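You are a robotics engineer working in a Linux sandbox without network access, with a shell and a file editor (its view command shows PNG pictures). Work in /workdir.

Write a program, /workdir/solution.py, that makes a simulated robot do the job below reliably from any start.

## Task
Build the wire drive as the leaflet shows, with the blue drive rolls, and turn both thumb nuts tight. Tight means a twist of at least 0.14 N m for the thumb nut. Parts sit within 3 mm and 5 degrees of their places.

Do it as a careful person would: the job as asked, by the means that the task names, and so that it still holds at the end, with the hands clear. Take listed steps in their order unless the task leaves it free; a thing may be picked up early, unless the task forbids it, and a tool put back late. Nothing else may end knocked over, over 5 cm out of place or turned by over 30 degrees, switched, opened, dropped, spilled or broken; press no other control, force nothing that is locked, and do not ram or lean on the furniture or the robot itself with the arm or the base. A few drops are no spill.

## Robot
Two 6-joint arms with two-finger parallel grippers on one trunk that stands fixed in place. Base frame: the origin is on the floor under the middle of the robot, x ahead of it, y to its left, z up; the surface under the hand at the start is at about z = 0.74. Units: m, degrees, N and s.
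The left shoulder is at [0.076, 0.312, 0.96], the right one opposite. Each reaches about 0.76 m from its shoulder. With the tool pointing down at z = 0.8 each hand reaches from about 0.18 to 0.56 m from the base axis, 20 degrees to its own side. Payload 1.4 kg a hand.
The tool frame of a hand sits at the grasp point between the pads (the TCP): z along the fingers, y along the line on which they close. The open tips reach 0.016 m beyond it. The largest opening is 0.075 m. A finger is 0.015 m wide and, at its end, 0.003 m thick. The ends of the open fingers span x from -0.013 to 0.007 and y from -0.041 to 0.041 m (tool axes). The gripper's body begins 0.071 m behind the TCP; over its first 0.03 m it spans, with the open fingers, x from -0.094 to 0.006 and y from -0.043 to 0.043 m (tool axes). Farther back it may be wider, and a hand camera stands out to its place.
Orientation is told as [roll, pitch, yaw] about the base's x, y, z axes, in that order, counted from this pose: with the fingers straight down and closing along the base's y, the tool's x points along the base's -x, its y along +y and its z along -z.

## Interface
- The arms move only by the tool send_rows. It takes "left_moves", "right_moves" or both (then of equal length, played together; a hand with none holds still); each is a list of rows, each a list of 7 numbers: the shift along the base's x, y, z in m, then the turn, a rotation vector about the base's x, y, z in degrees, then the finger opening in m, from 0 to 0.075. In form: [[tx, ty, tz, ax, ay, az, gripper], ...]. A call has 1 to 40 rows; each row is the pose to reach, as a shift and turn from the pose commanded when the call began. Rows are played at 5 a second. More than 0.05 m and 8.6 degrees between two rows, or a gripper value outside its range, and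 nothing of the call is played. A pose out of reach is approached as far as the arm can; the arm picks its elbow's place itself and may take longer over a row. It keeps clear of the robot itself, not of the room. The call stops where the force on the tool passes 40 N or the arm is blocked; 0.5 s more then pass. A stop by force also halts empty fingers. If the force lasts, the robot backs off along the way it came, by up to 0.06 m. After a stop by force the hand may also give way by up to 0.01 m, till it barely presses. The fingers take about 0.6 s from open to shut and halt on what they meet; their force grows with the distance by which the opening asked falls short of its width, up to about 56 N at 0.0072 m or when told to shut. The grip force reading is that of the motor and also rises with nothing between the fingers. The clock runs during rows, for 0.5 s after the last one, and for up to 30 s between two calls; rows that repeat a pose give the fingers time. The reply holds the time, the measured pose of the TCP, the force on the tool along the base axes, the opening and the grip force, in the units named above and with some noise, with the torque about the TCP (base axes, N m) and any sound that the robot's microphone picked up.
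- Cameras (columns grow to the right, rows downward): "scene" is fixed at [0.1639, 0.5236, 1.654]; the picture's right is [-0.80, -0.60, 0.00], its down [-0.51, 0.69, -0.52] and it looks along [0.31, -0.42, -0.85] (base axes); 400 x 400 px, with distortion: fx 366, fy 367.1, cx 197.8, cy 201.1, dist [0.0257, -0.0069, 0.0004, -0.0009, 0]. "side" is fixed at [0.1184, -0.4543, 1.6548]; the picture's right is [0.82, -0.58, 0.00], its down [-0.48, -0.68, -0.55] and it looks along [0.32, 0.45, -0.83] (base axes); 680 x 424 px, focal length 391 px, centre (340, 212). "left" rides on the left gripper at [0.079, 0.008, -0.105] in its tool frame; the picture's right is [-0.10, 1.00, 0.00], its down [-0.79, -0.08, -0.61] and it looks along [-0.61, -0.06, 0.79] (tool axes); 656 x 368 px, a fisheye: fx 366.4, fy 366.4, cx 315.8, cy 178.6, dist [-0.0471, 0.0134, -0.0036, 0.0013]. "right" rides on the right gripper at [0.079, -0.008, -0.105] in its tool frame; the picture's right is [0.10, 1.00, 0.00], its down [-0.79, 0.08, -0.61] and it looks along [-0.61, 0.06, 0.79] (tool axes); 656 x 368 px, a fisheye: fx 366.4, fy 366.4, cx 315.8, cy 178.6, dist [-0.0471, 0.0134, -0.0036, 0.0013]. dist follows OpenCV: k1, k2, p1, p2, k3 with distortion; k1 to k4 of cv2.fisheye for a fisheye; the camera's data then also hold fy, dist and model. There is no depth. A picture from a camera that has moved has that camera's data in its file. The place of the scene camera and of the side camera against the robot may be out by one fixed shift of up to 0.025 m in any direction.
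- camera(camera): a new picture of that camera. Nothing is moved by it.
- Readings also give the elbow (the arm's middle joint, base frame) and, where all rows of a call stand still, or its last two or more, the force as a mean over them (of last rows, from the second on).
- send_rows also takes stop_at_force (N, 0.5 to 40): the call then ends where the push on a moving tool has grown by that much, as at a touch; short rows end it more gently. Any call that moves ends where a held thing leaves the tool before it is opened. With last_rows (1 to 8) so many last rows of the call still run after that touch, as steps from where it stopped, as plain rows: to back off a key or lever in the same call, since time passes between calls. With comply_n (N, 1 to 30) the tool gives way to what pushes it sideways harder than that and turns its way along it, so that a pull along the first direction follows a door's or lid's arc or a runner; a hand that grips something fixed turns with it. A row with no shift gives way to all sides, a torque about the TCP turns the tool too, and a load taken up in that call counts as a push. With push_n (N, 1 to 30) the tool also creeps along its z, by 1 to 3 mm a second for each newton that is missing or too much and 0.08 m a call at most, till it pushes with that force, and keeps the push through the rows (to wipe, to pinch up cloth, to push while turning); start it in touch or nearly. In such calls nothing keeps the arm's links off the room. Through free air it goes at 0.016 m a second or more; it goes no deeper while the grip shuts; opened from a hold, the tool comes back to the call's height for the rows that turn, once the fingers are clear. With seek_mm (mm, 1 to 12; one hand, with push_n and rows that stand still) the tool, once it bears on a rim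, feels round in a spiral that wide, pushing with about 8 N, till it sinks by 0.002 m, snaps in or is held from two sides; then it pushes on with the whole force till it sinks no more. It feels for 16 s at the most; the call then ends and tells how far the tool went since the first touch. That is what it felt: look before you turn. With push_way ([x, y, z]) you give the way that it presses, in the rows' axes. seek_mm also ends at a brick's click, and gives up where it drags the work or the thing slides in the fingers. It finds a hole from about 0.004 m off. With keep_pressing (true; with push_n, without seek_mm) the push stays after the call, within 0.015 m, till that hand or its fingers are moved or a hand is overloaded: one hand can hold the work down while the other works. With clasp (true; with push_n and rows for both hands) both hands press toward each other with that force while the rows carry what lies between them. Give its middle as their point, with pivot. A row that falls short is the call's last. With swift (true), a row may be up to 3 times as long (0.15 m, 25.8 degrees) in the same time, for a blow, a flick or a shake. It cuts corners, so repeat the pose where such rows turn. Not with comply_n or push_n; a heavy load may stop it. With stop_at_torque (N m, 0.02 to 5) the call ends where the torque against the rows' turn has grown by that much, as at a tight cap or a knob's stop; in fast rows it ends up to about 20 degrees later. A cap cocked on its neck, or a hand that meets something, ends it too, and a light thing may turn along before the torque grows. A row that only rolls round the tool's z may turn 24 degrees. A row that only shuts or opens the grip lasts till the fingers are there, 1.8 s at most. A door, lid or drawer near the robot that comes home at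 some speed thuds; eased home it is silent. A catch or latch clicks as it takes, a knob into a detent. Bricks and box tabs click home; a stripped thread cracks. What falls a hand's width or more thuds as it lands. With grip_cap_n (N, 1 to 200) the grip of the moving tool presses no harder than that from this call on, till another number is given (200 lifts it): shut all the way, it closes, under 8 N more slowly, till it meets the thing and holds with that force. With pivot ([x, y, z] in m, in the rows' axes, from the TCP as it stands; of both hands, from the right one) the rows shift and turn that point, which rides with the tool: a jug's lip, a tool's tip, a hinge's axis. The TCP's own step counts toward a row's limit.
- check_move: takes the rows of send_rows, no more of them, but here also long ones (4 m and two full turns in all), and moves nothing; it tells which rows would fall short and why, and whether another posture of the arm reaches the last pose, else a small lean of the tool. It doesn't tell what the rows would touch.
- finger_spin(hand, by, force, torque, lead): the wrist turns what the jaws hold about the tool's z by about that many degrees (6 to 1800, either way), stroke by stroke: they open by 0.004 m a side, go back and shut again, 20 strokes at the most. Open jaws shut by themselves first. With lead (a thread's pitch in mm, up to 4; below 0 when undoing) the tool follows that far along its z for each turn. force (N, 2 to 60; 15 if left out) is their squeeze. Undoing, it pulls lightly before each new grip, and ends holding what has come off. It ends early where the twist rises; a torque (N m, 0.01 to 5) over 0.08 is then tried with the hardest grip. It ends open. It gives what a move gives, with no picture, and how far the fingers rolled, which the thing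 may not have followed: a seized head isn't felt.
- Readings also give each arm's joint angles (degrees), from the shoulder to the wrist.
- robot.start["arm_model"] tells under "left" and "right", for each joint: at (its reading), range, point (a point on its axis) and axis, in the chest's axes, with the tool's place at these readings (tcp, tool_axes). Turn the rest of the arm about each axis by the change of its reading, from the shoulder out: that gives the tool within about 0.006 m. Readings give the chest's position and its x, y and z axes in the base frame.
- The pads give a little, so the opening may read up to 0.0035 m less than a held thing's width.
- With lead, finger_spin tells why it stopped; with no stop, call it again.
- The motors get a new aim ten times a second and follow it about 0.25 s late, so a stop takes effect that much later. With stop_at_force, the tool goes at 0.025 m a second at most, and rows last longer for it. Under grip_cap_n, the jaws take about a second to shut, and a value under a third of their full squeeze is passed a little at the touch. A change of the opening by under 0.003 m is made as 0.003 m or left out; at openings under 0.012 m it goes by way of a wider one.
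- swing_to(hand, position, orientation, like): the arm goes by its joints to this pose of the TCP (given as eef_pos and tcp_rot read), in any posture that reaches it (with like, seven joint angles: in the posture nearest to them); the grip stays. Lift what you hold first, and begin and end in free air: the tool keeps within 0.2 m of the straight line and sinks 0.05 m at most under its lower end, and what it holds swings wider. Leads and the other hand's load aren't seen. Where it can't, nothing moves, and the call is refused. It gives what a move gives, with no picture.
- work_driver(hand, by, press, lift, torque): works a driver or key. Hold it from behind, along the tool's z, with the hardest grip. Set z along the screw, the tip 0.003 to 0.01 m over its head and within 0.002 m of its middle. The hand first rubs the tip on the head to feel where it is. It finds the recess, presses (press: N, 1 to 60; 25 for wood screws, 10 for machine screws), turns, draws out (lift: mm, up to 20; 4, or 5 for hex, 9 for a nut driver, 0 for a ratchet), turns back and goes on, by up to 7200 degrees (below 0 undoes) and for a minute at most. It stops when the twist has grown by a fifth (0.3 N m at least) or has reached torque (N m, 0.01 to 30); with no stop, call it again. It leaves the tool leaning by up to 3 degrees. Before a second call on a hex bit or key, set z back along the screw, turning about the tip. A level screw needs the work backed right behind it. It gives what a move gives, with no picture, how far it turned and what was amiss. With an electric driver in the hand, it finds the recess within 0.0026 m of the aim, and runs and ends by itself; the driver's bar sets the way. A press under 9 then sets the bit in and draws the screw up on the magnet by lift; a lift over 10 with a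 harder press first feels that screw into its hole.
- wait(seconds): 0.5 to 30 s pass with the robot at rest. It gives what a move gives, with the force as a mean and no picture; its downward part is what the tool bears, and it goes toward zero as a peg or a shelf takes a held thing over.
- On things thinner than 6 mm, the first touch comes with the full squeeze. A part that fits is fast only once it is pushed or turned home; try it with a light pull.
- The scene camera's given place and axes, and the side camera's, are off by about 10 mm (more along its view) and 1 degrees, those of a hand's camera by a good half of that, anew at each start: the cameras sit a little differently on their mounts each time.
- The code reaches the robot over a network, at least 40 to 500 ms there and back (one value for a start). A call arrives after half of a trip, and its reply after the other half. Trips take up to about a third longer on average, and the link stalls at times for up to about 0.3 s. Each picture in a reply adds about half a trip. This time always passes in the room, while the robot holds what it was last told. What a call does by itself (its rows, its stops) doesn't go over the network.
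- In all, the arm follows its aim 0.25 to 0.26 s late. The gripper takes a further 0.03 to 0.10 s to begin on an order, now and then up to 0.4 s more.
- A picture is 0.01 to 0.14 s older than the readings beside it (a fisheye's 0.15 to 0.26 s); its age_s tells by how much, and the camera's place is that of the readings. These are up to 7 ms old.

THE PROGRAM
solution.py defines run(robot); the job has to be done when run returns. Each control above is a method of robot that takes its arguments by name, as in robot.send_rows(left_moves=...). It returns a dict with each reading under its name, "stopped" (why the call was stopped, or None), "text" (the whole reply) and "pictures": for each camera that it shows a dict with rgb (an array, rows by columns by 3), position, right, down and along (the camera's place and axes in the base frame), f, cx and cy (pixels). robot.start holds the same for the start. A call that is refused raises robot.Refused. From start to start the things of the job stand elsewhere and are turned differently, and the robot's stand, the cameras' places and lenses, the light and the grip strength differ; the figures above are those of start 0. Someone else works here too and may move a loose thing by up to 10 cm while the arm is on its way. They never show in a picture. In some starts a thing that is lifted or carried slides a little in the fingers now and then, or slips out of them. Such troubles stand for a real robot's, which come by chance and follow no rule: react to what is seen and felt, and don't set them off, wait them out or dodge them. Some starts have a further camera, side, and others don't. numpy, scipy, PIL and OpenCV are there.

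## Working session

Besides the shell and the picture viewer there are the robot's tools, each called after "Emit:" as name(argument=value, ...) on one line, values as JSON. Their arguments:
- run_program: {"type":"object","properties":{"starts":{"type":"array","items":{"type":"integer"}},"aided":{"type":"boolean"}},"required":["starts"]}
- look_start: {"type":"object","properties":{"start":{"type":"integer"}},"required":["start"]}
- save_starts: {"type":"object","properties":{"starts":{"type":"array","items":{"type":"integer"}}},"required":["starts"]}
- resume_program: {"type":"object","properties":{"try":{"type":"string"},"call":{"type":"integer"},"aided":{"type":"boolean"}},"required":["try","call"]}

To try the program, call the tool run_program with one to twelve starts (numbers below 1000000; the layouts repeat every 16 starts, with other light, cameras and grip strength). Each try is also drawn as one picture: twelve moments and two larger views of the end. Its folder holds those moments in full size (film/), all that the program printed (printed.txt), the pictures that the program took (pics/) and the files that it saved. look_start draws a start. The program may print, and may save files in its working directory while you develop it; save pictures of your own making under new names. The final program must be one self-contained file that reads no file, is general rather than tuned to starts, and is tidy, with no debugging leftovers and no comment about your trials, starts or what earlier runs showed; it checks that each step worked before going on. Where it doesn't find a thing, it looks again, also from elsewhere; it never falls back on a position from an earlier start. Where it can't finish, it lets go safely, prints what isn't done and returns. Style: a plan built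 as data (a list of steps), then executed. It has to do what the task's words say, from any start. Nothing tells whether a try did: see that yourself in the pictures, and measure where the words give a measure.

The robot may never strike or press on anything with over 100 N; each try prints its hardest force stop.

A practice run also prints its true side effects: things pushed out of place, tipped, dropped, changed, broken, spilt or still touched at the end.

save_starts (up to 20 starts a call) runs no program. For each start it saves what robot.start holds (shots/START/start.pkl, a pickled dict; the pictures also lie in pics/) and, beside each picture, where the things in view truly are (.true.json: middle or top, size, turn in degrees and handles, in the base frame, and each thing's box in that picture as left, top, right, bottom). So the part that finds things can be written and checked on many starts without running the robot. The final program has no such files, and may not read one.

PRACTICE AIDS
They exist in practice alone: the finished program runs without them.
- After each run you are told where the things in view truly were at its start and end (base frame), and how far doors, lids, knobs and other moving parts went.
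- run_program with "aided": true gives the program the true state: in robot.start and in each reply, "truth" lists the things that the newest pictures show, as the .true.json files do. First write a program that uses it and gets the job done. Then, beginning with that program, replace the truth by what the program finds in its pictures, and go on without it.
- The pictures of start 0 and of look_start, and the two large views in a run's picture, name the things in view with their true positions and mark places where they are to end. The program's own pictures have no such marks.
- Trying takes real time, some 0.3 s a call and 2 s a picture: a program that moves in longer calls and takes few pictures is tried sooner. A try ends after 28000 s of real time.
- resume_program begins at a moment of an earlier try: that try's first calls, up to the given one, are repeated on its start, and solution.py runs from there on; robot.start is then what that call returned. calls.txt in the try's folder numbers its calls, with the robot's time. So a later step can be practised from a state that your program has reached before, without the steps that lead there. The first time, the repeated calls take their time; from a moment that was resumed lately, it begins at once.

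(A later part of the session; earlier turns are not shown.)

Emit:
run_program(starts=[48,56,52,50])

```text
start 48: the program ran to its end; ended at 1055 s after 461 calls; force stops 0; side effects: none; picture: runs/029_start48/film.png
truly, at the start (base frame, m): small gear middle [0.492, 0.259, 0.749], turned -71.0 degrees; large gear middle [0.382, 0.245, 0.75], turned -94.0 degrees; drive roll middle [0.382, -0.064, 0.746], turned -88.0 degrees; left-hand pressure arm middle [0.602, 0.403, 0.761], turned -100.0 degrees; tensioner middle [0.645, -0.115, 0.752], turned -62.0 degrees; large gear middle [0.388, 0.327, 0.75], turned -85.0 degrees; drive roll middle [0.545, -0.284, 0.746], turned -97.0 degrees; right-hand pressure arm middle [0.599, 0.164, 0.761], turned -109.0 degrees; tensioner middle [0.648, -0.207, 0.752], turned -124.0 degrees; middle wire guide middle [0.459, 0.176, 0.757], turned -99.0 degrees; inlet guide middle [0.442, 0.282, 0.757], turned -114.0 degrees; thumb nut middle [0.452, -0.096, 0.747], turned -64.0 degrees; thumb nut middle [0.408, -0.29, 0.747], turned -110.0 degrees; drive roll middle [0.463, -0.215, 0.746], turned -90.0 degrees
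truly, at the end (base frame, m): small gear middle [0.47, 0.05, 0.799], turned -87.0 degrees; large gear middle [0.483, 0.081, 0.8], turned -138.0 degrees; drive roll middle [0.483, 0.082, 0.804], turned 7.0 degrees; left-hand pressure arm middle [0.531, 0.092, 0.811], turned -89.0 degrees; tensioner middle [0.551, -0.02, 0.802], turned -90.0 degrees; large gear middle [0.482, 0.019, 0.8], turned -122.0 degrees; drive roll middle [0.483, 0.019, 0.804], turned 91.0 degrees; right-hand pressure arm middle [0.531, 0.008, 0.811], turned -90.0 degrees; tensioner middle [0.551, 0.12, 0.802], turned -90.0 degrees; middle wire guide middle [0.503, 0.05, 0.801], turned -90.0 degrees; inlet guide middle [0.503, 0.119, 0.801], turned -90.0 degrees; thumb nut middle [0.483, 0.081, 0.818], turned -23.0 degrees; thumb nut middle [0.483, 0.019, 0.818], turned -55.0 degrees; drive roll middle [0.463, -0.215, 0.746], turned -90.0 degrees

start 56: the program ran to its end; ended at 582 s after 295 calls; force stops 0; side effects: none; picture: runs/029_start56/film.png
truly, at the start (base frame, m): small gear middle [0.449, -0.149, 0.749], turned -158.0 degrees; large gear middle [0.396, -0.111, 0.75], turned -114.0 degrees; drive roll middle [0.24, -0.327, 0.746], turned -121.0 degrees; left-hand pressure arm middle [0.659, -0.134, 0.761], turned -134.0 degrees; tensioner middle [0.348, -0.458, 0.752], turned -153.0 degrees; large gear middle [0.579, -0.104, 0.75], turned -118.0 degrees; drive roll middle [0.218, -0.618, 0.746], turned -137.0 degrees; right-hand pressure arm middle [0.605, -0.246, 0.761], turned -137.0 degrees; tensioner middle [0.35, -0.579, 0.752], turned -160.0 degrees; middle wire guide middle [0.51, -0.264, 0.757], turned -131.0 degrees; inlet guide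 middle [0.499, -0.183, 0.757], turned -115.0 degrees; thumb nut middle [0.258, -0.41, 0.747], turned -165.0 degrees; thumb nut middle [0.099, -0.488, 0.747], turned -139.0 degrees; drive roll middle [0.281, -0.479, 0.746], turned -135.0 degrees; drive roll middle [0.175, -0.479, 0.746], turned -135.0 degrees; leaflet middle [0.63, -0.452, 0.873], turned -137.0 degrees
truly, at the end (base frame, m): small gear middle [0.449, -0.149, 0.749], turned -158.0 degrees; large gear middle [0.396, -0.111, 0.75], turned -114.0 degrees; drive roll middle [0.24, -0.327, 0.746], turned -121.0 degrees; left-hand pressure arm middle [0.659, -0.134, 0.761], turned -134.0 degrees; tensioner middle [0.348, -0.458, 0.752], turned -153.0 degrees; large gear middle [0.579, -0.104, 0.75], turned -118.0 degrees; drive roll middle [0.218, -0.618, 0.746], turned -137.0 degrees; right-hand pressure arm middle [0.605, -0.246, 0.761], turned -137.0 degrees; tensioner middle [0.35, -0.579, 0.752], turned -160.0 degrees; middle wire guide middle [0.51, -0.264, 0.757], turned -131.0 degrees; inlet guide middle [0.499, -0.183, 0.757], turned -115.0 degrees; thumb nut middle [0.258, -0.41, 0.747], turned -165.0 degrees; thumb nut middle [0.099, -0.488, 0.747], turned -139.0 degrees; drive roll middle [0.281, -0.479, 0.746], turned -135.0 degrees; drive roll middle [0.175, -0.479, 0.746], turned -135.0 degrees; leaflet middle [0.63, -0.452, 0.873], turned -137.0 degrees

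start 52: the program ran to its end; ended at 1027 s after 431 calls; force stops 0; side effects: none; picture: runs/029_start52/film.png
truly, at the start (base frame, m): small gear middle [0.43, 0.12, 0.749], turned -106.0 degrees; large gear middle [0.34, 0.058, 0.75], turned -62.0 degrees; drive roll middle [0.408, -0.238, 0.746], turned -77.0 degrees; left-hand pressure arm middle [0.551, 0.321, 0.761], turned -61.0 degrees; tensioner middle [0.638, -0.255, 0.752], turned -97.0 degrees; large gear middle [0.427, 0.256, 0.75], turned -71.0 degrees; drive roll middle [0.544, -0.402, 0.746], turned -79.0 degrees; right-hand pressure arm middle [0.587, 0.131, 0.761], turned -94.0 degrees; tensioner middle [0.756, -0.253, 0.752], turned -84.0 degrees; middle wire guide middle [0.461, 0.067, 0.757], turned -123.0 degrees; inlet guide middle [0.525, 0.202, 0.757], turned -97.0 degrees; thumb nut middle [0.626, -0.35, 0.747], turned -116.0 degrees; thumb nut middle [0.357, -0.331, 0.747], turned -120.0 degrees; drive roll middle [0.463, -0.315, 0.746], turned -90.0 degrees; drive roll middle [0.538, -0.24, 0.746], turned -90.0 degrees
truly, at the end (base frame, m): small gear middle [0.469, -0.05, 0.799], turned -120.0 degrees; large gear middle [0.483, -0.019, 0.8], turned -72.0 degrees; drive roll middle [0.482, -0.018, 0.804], turned 20.0 degrees; left-hand pressure arm middle [0.531, -0.009, 0.811], turned -89.0 degrees; tensioner middle [0.551, 0.02, 0.802], turned -90.0 degrees; large gear middle [0.483, -0.081, 0.8], turned -103.0 degrees; drive roll middle [0.482, -0.082, 0.804], turned 33.0 degrees; right-hand pressure arm middle [0.531, -0.092, 0.811], turned -91.0 degrees; tensioner middle [0.551, -0.12, 0.802], turned -90.0 degrees; middle wire guide middle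 [0.503, -0.05, 0.801], turned -90.0 degrees; inlet guide middle [0.503, 0.02, 0.801], turned -90.0 degrees; thumb nut middle [0.483, -0.081, 0.818], turned -64.0 degrees; thumb nut middle [0.483, -0.019, 0.818], turned -64.0 degrees; drive roll middle [0.463, -0.315, 0.746], turned -90.0 degrees; drive roll middle [0.538, -0.24, 0.746], turned -90.0 degrees

start 50: the program ran to its end; ended at 1537 s after 720 calls; force stops 0; side effects: none; picture: runs/029_start50/film.png
truly, at the start (base frame, m): small gear middle [0.444, 0.178, 0.749], turned -82.0 degrees; large gear middle [0.371, 0.3, 0.75], turned -94.0 degrees; drive roll middle [0.451, -0.153, 0.746], turned -89.0 degrees; left-hand pressure arm middle [0.547, 0.374, 0.761], turned -92.0 degrees; tensioner middle [0.625, -0.056, 0.752], turned -70.0 degrees; large gear middle [0.415, 0.37, 0.75], turned -81.0 degrees; drive roll middle [0.594, -0.321, 0.746], turned -60.0 degrees; right-hand pressure arm middle [0.625, 0.142, 0.761], turned -124.0 degrees; tensioner middle [0.689, -0.198, 0.752], turned -125.0 degrees; middle wire guide middle [0.547, 0.236, 0.757], turned -75.0 degrees; inlet guide middle [0.46, 0.28, 0.757], turned -115.0 degrees; thumb nut middle [0.622, -0.18, 0.747], turned -80.0 degrees; thumb nut middle [0.43, -0.333, 0.747], turned -88.0 degrees; drive roll middle [0.463, -0.215, 0.746], turned -90.0 degrees; drive roll middle [0.538, -0.14, 0.746], turned -90.0 degrees
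truly, at the end (base frame, m): small gear middle [0.47, 0.05, 0.799], turned -92.0 degrees; large gear middle [0.483, 0.019, 0.8], turned -124.0 degrees; drive roll middle [0.482, 0.082, 0.804], turned 23.0 degrees; left-hand pressure arm middle [0.531, 0.092, 0.811], turned -89.0 degrees; tensioner middle [0.551, 0.12, 0.802], turned -90.0 degrees; large gear middle [0.483, 0.081, 0.8], turned -152.0 degrees; drive roll middle [0.483, 0.019, 0.804], turned 133.0 degrees; right-hand pressure arm middle [0.531, 0.008, 0.811], turned -90.0 degrees; tensioner middle [0.518, -0.125, 0.76], turned -80.0 degrees; middle wire guide middle [0.503, 0.05, 0.801], turned -90.0 degrees; inlet guide middle [0.503, 0.12, 0.801], turned -89.0 degrees; thumb nut middle [0.483, 0.019, 0.818], turned -26.0 degrees; thumb nut middle [0.483, 0.081, 0.818], turned -19.0 degrees; drive roll middle [0.463, -0.215, 0.746], turned -90.0 degrees
```

```bash
cd /workdir; ls; ls runs | tail -20; wc -l src/*.py dev/*.py
```

```text
dev
pics
runs
shots
solution.py
src
start0
tools_list.py
v
025_start34
025_start35
025_start36
025_start37
025_start38
025_start39
027_start35
027_start40
027_start41
027_start42
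027_start43
027_start44
027_start45
027_start46
027_start47
028_start40
029_start48
029_start50
029_start52
029_start56
    89 src/a_math.py
   126 src/b_shape.py
    46 src/c_hand.py
   124 src/c_parts.py
    55 src/d_kinds.py
   204 src/d_view.py
    63 src/e_chain.py
   173 src/f_arm.py
   192 src/g_find.py
    93 src/h_bench.py
   108 src/i_grips.py
   165 src/j_scout.py
    31 src/k_plan.py
   385 src/l_job.py
    31 dev/ba0.py
    11 dev/crop.py
    11 dev/data.py
    61 dev/dbg.py
    23 dev/ex.py
    47 dev/geo.py
    33 dev/kin.py
    74 dev/lib.py
    37 dev/m_arm.py
    35 dev/m_fing.py
    53 dev/m_parts.py
    33 dev/m_plate.py
    13 dev/mont.py
    21 dev/r5.py
    18 dev/t_cal.py
    21 dev/t_cal2.py
     6 dev/t_cal3.py
    31 dev/t_cal4.py
    27 dev/t_col.py
    11 dev/t_det.py
    10 dev/t_leaf.py
    10 dev/t_mount.py
    50 dev/t_plan.py
    29 dev/t_way.py
    61 dev/x1.py
    63 dev/x2.py
    59 dev/x3.py
  2733 total
```

```bash
cd /workdir; cat src/a_math.py src/b_shape.py src/c_hand.py src/c_parts.py src/d_kinds.py
```

```text
import functools
import itertools
import math

import cv2
import numpy as np
from scipy.spatial import ConvexHull


# ---------------------------------------------------------------- poses (4 x 4, millimetres)

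DOWN = np.diag([-1.0, 1.0, -1.0, 1.0])
inv = np.linalg.inv
norm = np.linalg.norm


def unit(v):
    return np.asarray(v, float) / norm(v)


def wrap(degrees, period=360.0):
    return (degrees + period / 2) % period - period / 2


def rot(vector):
    return cv2.Rodrigues(np.asarray(vector, float).reshape(3, 1))[0]


def rotvec(matrix):
    r = matrix[:3, :3]
    v = np.array([r[2, 1] - r[1, 2], r[0, 2] - r[2, 0], r[1, 0] - r[0, 1]]) / 2
    sine, cosine = norm(v), (np.trace(r) - 1) / 2
    if sine < 1e-9:
        return v if cosine > 0 else cv2.Rodrigues(np.ascontiguousarray(r))[0].ravel()
    return v * math.atan2(sine, cosine) / sine


def pose(place=(0, 0, 0), axes=None):
    t = np.eye(4)
    t[:3, 3] = place
    if axes is not None:
        t[:3, :3] = axes[:3, :3]
    return t


def shift(x=0.0, y=0.0, z=0.0):
    return pose((x, y, z))


def turn(axis, degrees):
    return pose(axes=rot(np.eye(3)["xyz".index(axis)] * math.radians(degrees)))


def twist(v):
    """The pose for a shift v[:3] and a rotation vector v[3:]."""
    return pose(v[:3], rot(v[3:]))


def untwist(t):
    return np.r_[t[:3, 3], rotvec(t)]


def apply(t, points):
    return np.asarray(points, float) @ t[:3, :3].T + t[:3, 3]


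def heading(t):
    return math.degrees(math.atan2(t[1, 0] - t[0, 1], t[0, 0] + t[1, 1]))


def lean(t):
    return math.degrees(math.acos(min(1.0, max(-1.0, t[2, 2]))))


def angle(t):
    return math.degrees(norm(rotvec(t)))


def upright(t):
    return pose(t[:3, 3], turn("z", heading(t)))


def between(a, b, share):
    return pose(a[:3, 3] + share * (b[:3, 3] - a[:3, 3]),
                rot(share * rotvec(b @ inv(a))) @ a[:3, :3])


def cross(a, b):
    return a[..., [1, 2, 0]] * b[..., [2, 0, 1]] - a[..., [2, 0, 1]] * b[..., [1, 2, 0]]


# ---------------------------------------------------------------- shapes made of simple solids

ALONG = {"z": np.eye(4), "x": turn("y", 90), "y": turn("x", -90)}


class Shape:
    """Cylinders and convex blocks, with the edges that a camera can see on them."""

    def __init__(self, step=1.5):
        self.step = step
        self.curves, self.barrels, self.cylinders, self.blocks, self.skin = [], [], [], [], []
        self.points = self.tangents = self.planes = None

    def line(self, a, b):
        a, b = np.asarray(a, float), np.asarray(b, float)
        n = max(2, round(norm(b - a) / self.step + 0.013))
        share = (np.arange(n)[:, None] + 0.5) / n
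        self.curves.append((a + share * (b - a), np.tile(unit(b - a), (n, 1))))

    def loop(self, corners):
        for a, b in zip(corners, np.roll(corners, 1, axis=0)):
            self.line(a, b)

    def ring(self, centre, radius, axis="z"):
        n = max(12, round(2 * math.pi * radius / self.step))
        a = np.arange(n) * 2 * math.pi / n
        frame = pose(centre, ALONG[axis])
        self.curves.append((apply(frame, np.c_[radius * np.cos(a), radius * np.sin(a), 0 * a]),
                            np.c_[-np.sin(a), np.cos(a), 0 * a] @ frame[:3, :3].T))

    def cylinder(self, foot, radius, length, axis="z", rims=(0, 1), sides=True):
        frame = pose(foot, ALONG[axis])
        self.cylinders.append((frame, radius, length))
        for end in rims:
            self.ring(apply(frame, (0, 0, end * length)), radius, axis)
        if sides:
            self.barrels.append((frame, radius, length))
        a, h = np.meshgrid(np.linspace(0, 2 * math.pi, max(8, int(radius * 2.5)), endpoint=False),
                           np.linspace(0, length, max(2, int(length / 3) + 1)))
        rim = np.c_[radius * np.cos(a).ravel(), radius * np.sin(a).ravel(), h.ravel()]
        self.skin += [apply(frame, rim * (k, k, 1)) for k in (1, 0.5)]

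    def block(self, corners):
        corners = np.asarray(corners, float)
        planes = np.unique(ConvexHull(corners).equations.round(5), axis=0)
        self.blocks.append((planes, corners))

    def prism(self, outline, low, high, rims=(0, 1), sides=True):
        levels = [np.c_[outline, np.full(len(outline), float(z))] for z in (low, high)]
        self.block(np.vstack(levels))
        for end in rims:
            self.loop(levels[end])
        for a, b in zip(*levels) if sides else ():
            self.line(a, b)
        for level in levels:
            for a, b in zip(level, np.roll(level, 1, axis=0)):
                self.skin.append(np.linspace(a, b, max(2, int(norm(b - a) / 3))))

    def box(self, xs, ys, zs, **options):
        self.prism(rectangle(xs, ys), *zs, **options)

    def done(self):
        self.points, self.tangents = (np.vstack(c) for c in zip(*self.curves))
        self.skin = np.vstack(self.skin) if self.skin else self.points
        everything = np.vstack([self.points, self.skin] + [c for _, c in self.blocks])
        self.centre = (everything.min(0) + everything.max(0)) / 2
        self.radius = norm(everything - self.centre, axis=1).max()
        return self

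    def edges(self, eye):
        """Points and tangents of the fixed edges and of the barrels' outlines as seen from eye."""
        points, tangents = [self.points], [self.tangents]
        for frame, radius, length in self.barrels:
            e = (eye - frame[:3, 3]) @ frame[:3, :3]
            spread = math.acos(min(1.0, radius / max(math.hypot(e[0], e[1]), 1e-6)))
            n = max(2, round(length / self.step + 0.013))
            for a in math.atan2(e[1], e[0]) + np.array([-spread, spread]):
                foot = apply(frame, (radius * math.cos(a), radius * math.sin(a), 0))
                points.append(foot + np.outer((np.arange(n) + 0.5) * length / n, frame[:3, 2]))
                tangents.append(np.tile(frame[:3, 2], (n, 1)))
        return np.vstack(points), np.vstack(tangents)

    def hides(self, eye, points, grow=-0.15):
        """Which of the points lie behind a solid, seen from eye."""
        way = points - eye
        reach = norm(way, axis=1)
        way = way / reach[:, None]
        along = way @ (self.centre - eye)
        near = (norm(self.centre - eye) ** 2 - along ** 2 < (self.radius + 3) ** 2) & (along - self.radius < reach)
        hidden = np.zeros(len(points), bool)
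        if not near.any():
            return hidden
        way, reach = way[near], reach[near] - 0.3
        hit = np.zeros(len(way), bool)
        for frame, radius, length in self.cylinders:
            e, d = (eye - frame[:3, 3]) @ frame[:3, :3], way @ frame[:3, :3] + 1e-9
            a, b = d[:, 0] ** 2 + d[:, 1] ** 2, d[:, 0] * e[0] + d[:, 1] * e[1]
            square = b * b - a * (e[0] ** 2 + e[1] ** 2 - (radius + grow) ** 2)
            root = np.sqrt(np.maximum(square, 0))
            low, high = (-grow - e[2]) / d[:, 2], (length + grow - e[2]) / d[:, 2]
            enter = np.maximum(np.maximum((-b - root) / a, np.minimum(low, high)), 0)
            hit |= enter < np.minimum(np.minimum((root - b) / a, np.maximum(low, high)), reach)
        for planes, _ in self.blocks:
            slope = way @ planes[:, :3].T + 1e-9
            meets = (grow - planes[:, :3] @ eye - planes[:, 3]) / slope
            enter = np.where(slope < 0, meets, 0).max(1)
            hit |= enter < np.minimum(np.where(slope > 0, meets, 1e9).min(1), reach)
        hidden[near] = hit
        return hidden

    def distance(self, points):
        """About how far each point lies outside the solids (below 0 inside)."""
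        least = np.full(len(points), 1e3)
        for frame, radius, length in self.cylinders:
            p = (points - frame[:3, 3]) @ frame[:3, :3]
            out, over = np.hypot(p[:, 0], p[:, 1]) - radius, np.abs(p[:, 2] - length / 2) - length / 2
            least = np.minimum(least, np.where((out > 0) & (over > 0), np.hypot(out, over), np.maximum(out, over)))
        for planes, _ in self.blocks:
            least = np.minimum(least, (points @ planes[:, :3].T + planes[:, 3]).max(1))
        return least


def rectangle(xs, ys):
    return np.array([(xs[0], ys[0]), (xs[1], ys[0]), (xs[1], ys[1]), (xs[0], ys[1])], float)


# ---------------------------------------------------------------- the hand, in its tool frame

TIP = 18.3
FINGER = {16.0: (-0.8, 2.7), -9.6: (0.7, 7.3), -26.0: (1.7, 14.1), -33.0: (2.1, 17.0),
          -40.0: (2.5, 19.9), -48.0: (3.0, 23.3), -62.0: (3.8, 23.3)}
FINGER_BLOCKS = (((7, 16.0), (-3, 16.0), (7, -9.6), (-28.6, -9.6)),
                 ((7, -9.6), (-28.6, -9.6), (-45, -26.0), (7, -48.0), (-45, -48.0), (7, -62.0), (-45, -62.0)),
                 ((-45, -26.0), (-75, -33.0), (-94, -40.0), (-94, -62.0), (-45, -62.0)))


@functools.lru_cache(maxsize=64)
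def hand_shape(opening):
    """Both fingers at this opening, and the gripper's body."""
    s = Shape(1.0)
    for side in (-1, 1):
        def corner(x, z, outer):
            return x, side * (opening / 2 + FINGER[z][outer]), z

        for block in FINGER_BLOCKS:
            s.block([corner(x, z, outer) for x, z in block for outer in (0, 1)])
        path = [corner(7, z, outer) for z, outer in ((-48.0, 0), (16.0, 0), (16.0, 1), (-9.6, 1), (-48.0, 1), (-62.0, 1))]
        for a, b in list(zip(path, path[1:])) + [(corner(-3, 16.0, 0), end) for end in (corner(7, 16.0, 0), corner(-45, -26.0, 0))]:
            s.line(a, b)
    s.box((-94, 7), (-opening / 2 - 23, opening / 2 + 23), (-72, -62), rims=(), sides=False)
    s.box((-94, 7), (-45, 45), (-101, -66), rims=(), sides=False)
    s.cylinder((-44, 0, -200), 31, 100, rims=(), sides=False)
    return s.done()


@functools.lru_cache(maxsize=64)
def hand_cloud(opening):
    """Points on the hand's surface, close together at the fingertips, for collision checks."""
    points = []
    heights = sorted(FINGER)
    for z in np.r_[TIP, 16:-12:-2.5, -14:-63:-6]:
        far = np.interp(z, (-40, -33, -26, 16), (-94, -75, -45, -3))
        xs = np.linspace(far, 7, max(4, min(9, int((7 - far) / 3.5))))
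        for outer in (0, 1):
            y = opening / 2 + np.interp(z, heights, [FINGER[h][outer] for h in heights])
            points += [(x, side * y, z) for x in xs for side in (-1, 1)]
    points += [(x, y, z) for x in np.linspace(-94, 7, 8) for y in np.linspace(-45, 45, 7) for z in (-64, -101)]
    points += [(79 + x, y, -105 + z) for x in (-16, 16) for y in (-24, 0, 24) for z in (-16, 16)]
    points += [(32 * math.cos(a) - 44, 32 * math.sin(a), z) for a in np.arange(10) * math.pi / 5 for z in range(-120, -221, -25)]
    return np.array(points)


# ---------------------------------------------------------------- the wire drive
# The plate's frame: x along the wire from inlet to outlet, y towards the motor, z up from its top face.
# A part's frame has its origin in its foot, under its bore where it has one, and lies like the plate's when fitted.

TABLE = -50.0
STUD_TOP = 28.1
SMALL_PIN = (0.0, -33.5)
STUDS = ((-31.0, -20.2), (31.0, -20.2))
ARM_PINS = ((-14.0, 46.2), (14.0, 46.2))
SIDE_PINS = ((-69.9, 19.2), (69.9, 19.2))
MIDDLE_POCKET, INLET_POCKET = (0.0, 0.0), (-68.9, 0.0)


def plate_shape():
    s = Shape(2.0)
    s.box((-87.9, 87.9), (-57.9, 61.9), (-11.4, 0))
    s.cylinder((*SMALL_PIN, 0), 3.9, 14.5)
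    for side, stud, arm_pin, side_pin in zip((-1, 1), STUDS, ARM_PINS, SIDE_PINS):
        s.ring((side * 79.9, -49.7, 0), 3.85)
        s.cylinder((*stud, 0), 4.95, 20)
        s.cylinder((*stud, 20), 3.65, 8.1, rims=(1,))
        s.cylinder((*arm_pin, 0), 3.9, 28.9)
        s.cylinder((*side_pin, 0), 2.9, 21)
    for (x, y), (a, b) in ((MIDDLE_POCKET, (12.4, 7.35)), (INLET_POCKET, (10.3, 8.35))):
        s.loop(np.c_[rectangle((x - a, x + a), (y - b, y + b)), np.zeros(4)])
    s.box((60.1, 77.4), (-7.45, 7.45), (0, 21.8))
    s.cylinder((77.4, 0, 14.4), 5.25, 32.1, "x")
    s.cylinder((48, 0, 14.4), 2.1, 12.1, "x")
    s.cylinder((0, 43, -28.8), 16.4, 78.2, "y", rims=(1,))
    s.box((-36.8, 36.8), (-47.6, 43), (-44.7, -11.4), rims=(), sides=False)
    s.box((-69.9, 69.9), (-57.5, 60), (TABLE, -44.7), rims=(1,), sides=False)
    s.box((-98, 98), (-11, 11), (TABLE, -42), rims=(), sides=False)
    return s.done()


def gear_shape(teeth, tip, root, hub, bore, height):
    s = Shape(0.9)
    a = (np.arange(teeth)[:, None] + (-0.39, -0.12, 0.12, 0.39)).ravel() * 2 * math.pi / teeth
    r = np.tile((root, tip, tip, root), teeth)
    s.loop(np.c_[r * np.cos(a), r * np.sin(a), np.full(len(a), 8.3)])
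    s.cylinder((0, 0, 0), root + 0.5, 8.2, rims=(), sides=False)
    s.cylinder((0, 0, 8.3), hub, height - 8.3, rims=(1,))
    s.ring((0, 0, height), bore)
    return s.done()


def roll_shape():
    s = Shape(1.2)
    s.cylinder((0, 0, 0.3), 19.95, 11.3)
    s.ring((0, 0, 11.6), 11.35)
    for z in (4.85, 7.15):
        s.ring((0, 0, z), 19.95)
    return s.done()


def nut_shape():
    s = Shape(0.9)
    s.cylinder((0, 0, 0.3), 13.1, 14.5)
    s.ring((0, 0, 14.8), 4.5)
    return s.done()


def middle_guide_shape():
    s = Shape(1.2)
    s.box((-11.85, 11.85), (-6.87, 6.87), (0.2, 33.8))
    return s.done()


def inlet_guide_shape():
    s = Shape(1.2)
    s.box((-9.78, 9.78), (-7.72, 7.72), (0.1, 33.9))
    s.cylinder((9.78, 0, 20.8), 1.7, 10.9, "x", rims=(1,))
    s.cylinder((-22, 0, 20.8), 4.5, 12.2, "x", rims=(1,), sides=False)
    s.cylinder((-22, 0, 20.8), 7.25, 3, "x", rims=(0,), sides=False)
    return s.done()


def arm_shape(side):
    """A pressure arm whose fork points to that side."""
    s = Shape(1.2)
    flip = np.array([side, 1])
    cheek = np.array([(10.2, 5.4), (6.6, -25.9), (9.4, -34.1), (14.6, -36.7), (22.4, -36.0), (42.2, -3.4), (42.2, 5.4)])
    s.cylinder((0, 0, 0), 10.6, 27.4, rims=(1,))
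    s.ring((0, 0, 27.4), 4.2)
    s.prism(rectangle((15.9, 39.6), (-8.1, 3.7)) * flip, 27.9, 42)
    s.cylinder((side * 16.7, -26, 8.2), 20, 11)
    s.ring((side * 16.7, -26, 27.9), 4.9)
    s.prism(cheek * flip, 22.5, 27.9, rims=(1,), sides=False)
    s.prism(cheek * flip, 0, 4.7, rims=(), sides=False)
    for z in (4.7, 22.5):
        s.line((*cheek[4] * flip, z), (*cheek[5] * flip, z))
    s.prism(rectangle((10.2, 42.2), (-4.5, 5.4)) * flip, 0, 22.5, rims=(), sides=False)
    s.prism(rectangle((42.2, 66), (-4.5, 5.6)) * flip, 0, 7.4)
    for prong in ((42.2, 51.9), (60.2, 66)):
        s.prism(rectangle(prong, (-4.5, 5.6)) * flip, 7.4, 21.3, rims=(1,))
    return s.done()


def tensioner_shape():
    s = Shape(1.2)
    s.cylinder((0, 0, 0.3), 8.1, 23.3)
    s.ring((0, 0, 23.6), 3.35)
    s.cylinder((0, 7, 12), 2.2, 28, "y", rims=())
    s.cylinder((0, 35, 12), 6.3, 5.5, "y")
    s.cylinder((0, 40.5, 12), 11.55, 22.8, "y")
    return s.done()


def leaflet_shape():
    """The sheet leans back from the x axis, on a flat foot."""
    s = Shape(8.0)
    sheet = np.array([(-210, 0, 0), (210, 0, 0), (210, 134, 265), (-210, 134, 265)], float)
    s.loop(sheet)
    s.block(np.vstack([sheet, [(-210, 193, 0), (210, 193, 0)]]))
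    return s.done()


def platform_shape():
    """The board that carries the arms, in the base frame."""
    s = Shape(50.0)
    s.box((-75, 172), (-432, 432), (840, 893))
    return s.done()


MAT, BLUE, GREEN, RED, YELLOW, BRASS, STEEL, BLACK, OTHER, HIDDEN = range(10)


class Kind:
    """A kind of part and how it is taken: about an upright through hold, with the fingertips down to one of the floors.

    widths maps the directions of closing that are allowed (degrees from the part's y) to the width between the pads.
    """

    def __init__(self, name, count, shape, colours, floors, widths, hold=(0, 0), period=360):
        self.name, self.count, self.shape, self.colours = name, count, shape, colours
        self.floors, self.widths, self.hold, self.period = floors, widths, hold, period
        self.height = shape.skin[:, 2].max()
        self.round, self.flat = period < 90, len(widths) <= 4
        self.worth = np.zeros(HIDDEN + 1, np.float32)
        self.worth[[MAT, *colours]] = [-1, 1] + [0.6] * (len(colours) - 1)


def all_round(width):
    return dict.fromkeys(range(0, 360, 15), width)


def four_ways(thickness, length):
    return {0: thickness, 90: length, 180: thickness, 270: length}


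PLATE, LEAFLET, PLATFORM = plate_shape(), leaflet_shape(), platform_shape()
SMALL_GEAR = Kind("small gear", 1, gear_shape(12, 13.45, 11.95, 8.96, 4.03, 18), (BRASS, YELLOW, BLACK), (9.8,), all_round(18), period=30)
LARGE_GEAR = Kind("large gear", 2, gear_shape(20, 20.9, 19.15, 10.67, 5.07, 20), (STEEL, BLACK), (10.2,), all_round(21.3), period=18)
BLUE_ROLL = Kind("blue drive roll", 2, roll_shape(), (BLUE, STEEL, BLACK), (2.0,), all_round(40), period=0)
YELLOW_ROLL = Kind("yellow drive roll", 2, BLUE_ROLL.shape, (YELLOW, BRASS, STEEL, BLACK), (2.0,), all_round(40), period=0)
NUT = Kind("thumb nut", 2, nut_shape(), (BLACK, STEEL, BRASS), (3.5,), all_round(26), period=0)
MIDDLE_GUIDE = Kind("middle guide", 1, middle_guide_shape(), (BRASS, YELLOW), (20.0, 25.0), four_ways(13.8, 23.7), period=180)
INLET_GUIDE = Kind("inlet guide", 1, inlet_guide_shape(), (GREEN, BRASS), (20.0, 25.0), {0: 15.5, 180: 15.5})
LEFT_ARM = Kind("left pressure arm", 1, arm_shape(-1), (STEEL, BLACK), (30.0, 33.5), four_ways(11.8, 23.7), (-27.7, -2.2))
RIGHT_ARM = Kind("right pressure arm", 1, arm_shape(1), (STEEL, BLACK), (30.0, 33.5), four_ways(11.8, 23.7), (27.7, -2.2))
TENSIONER = Kind("tensioner", 2, tensioner_shape(), (RED, BLACK, STEEL), (11.0, 15.7), all_round(16.2))
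KINDS = (SMALL_GEAR, LARGE_GEAR, BLUE_ROLL, YELLOW_ROLL, NUT, MIDDLE_GUIDE, INLET_GUIDE, LEFT_ARM, RIGHT_ARM, TENSIONER)


class Thing:
    """One part; when it is lost, place tells where it was last."""

    def __init__(self, kind, place, score=1.0):
        self.kind, self.place, self.score = kind, place, score
        self.lost = False

    @property
    def middle(self):
        return apply(self.place, self.kind.shape.centre)

    def covers(self, point):
        return self.kind.shape.distance(apply(inv(self.place), [(*point[:2], self.middle[2])]))[0] < 6
```

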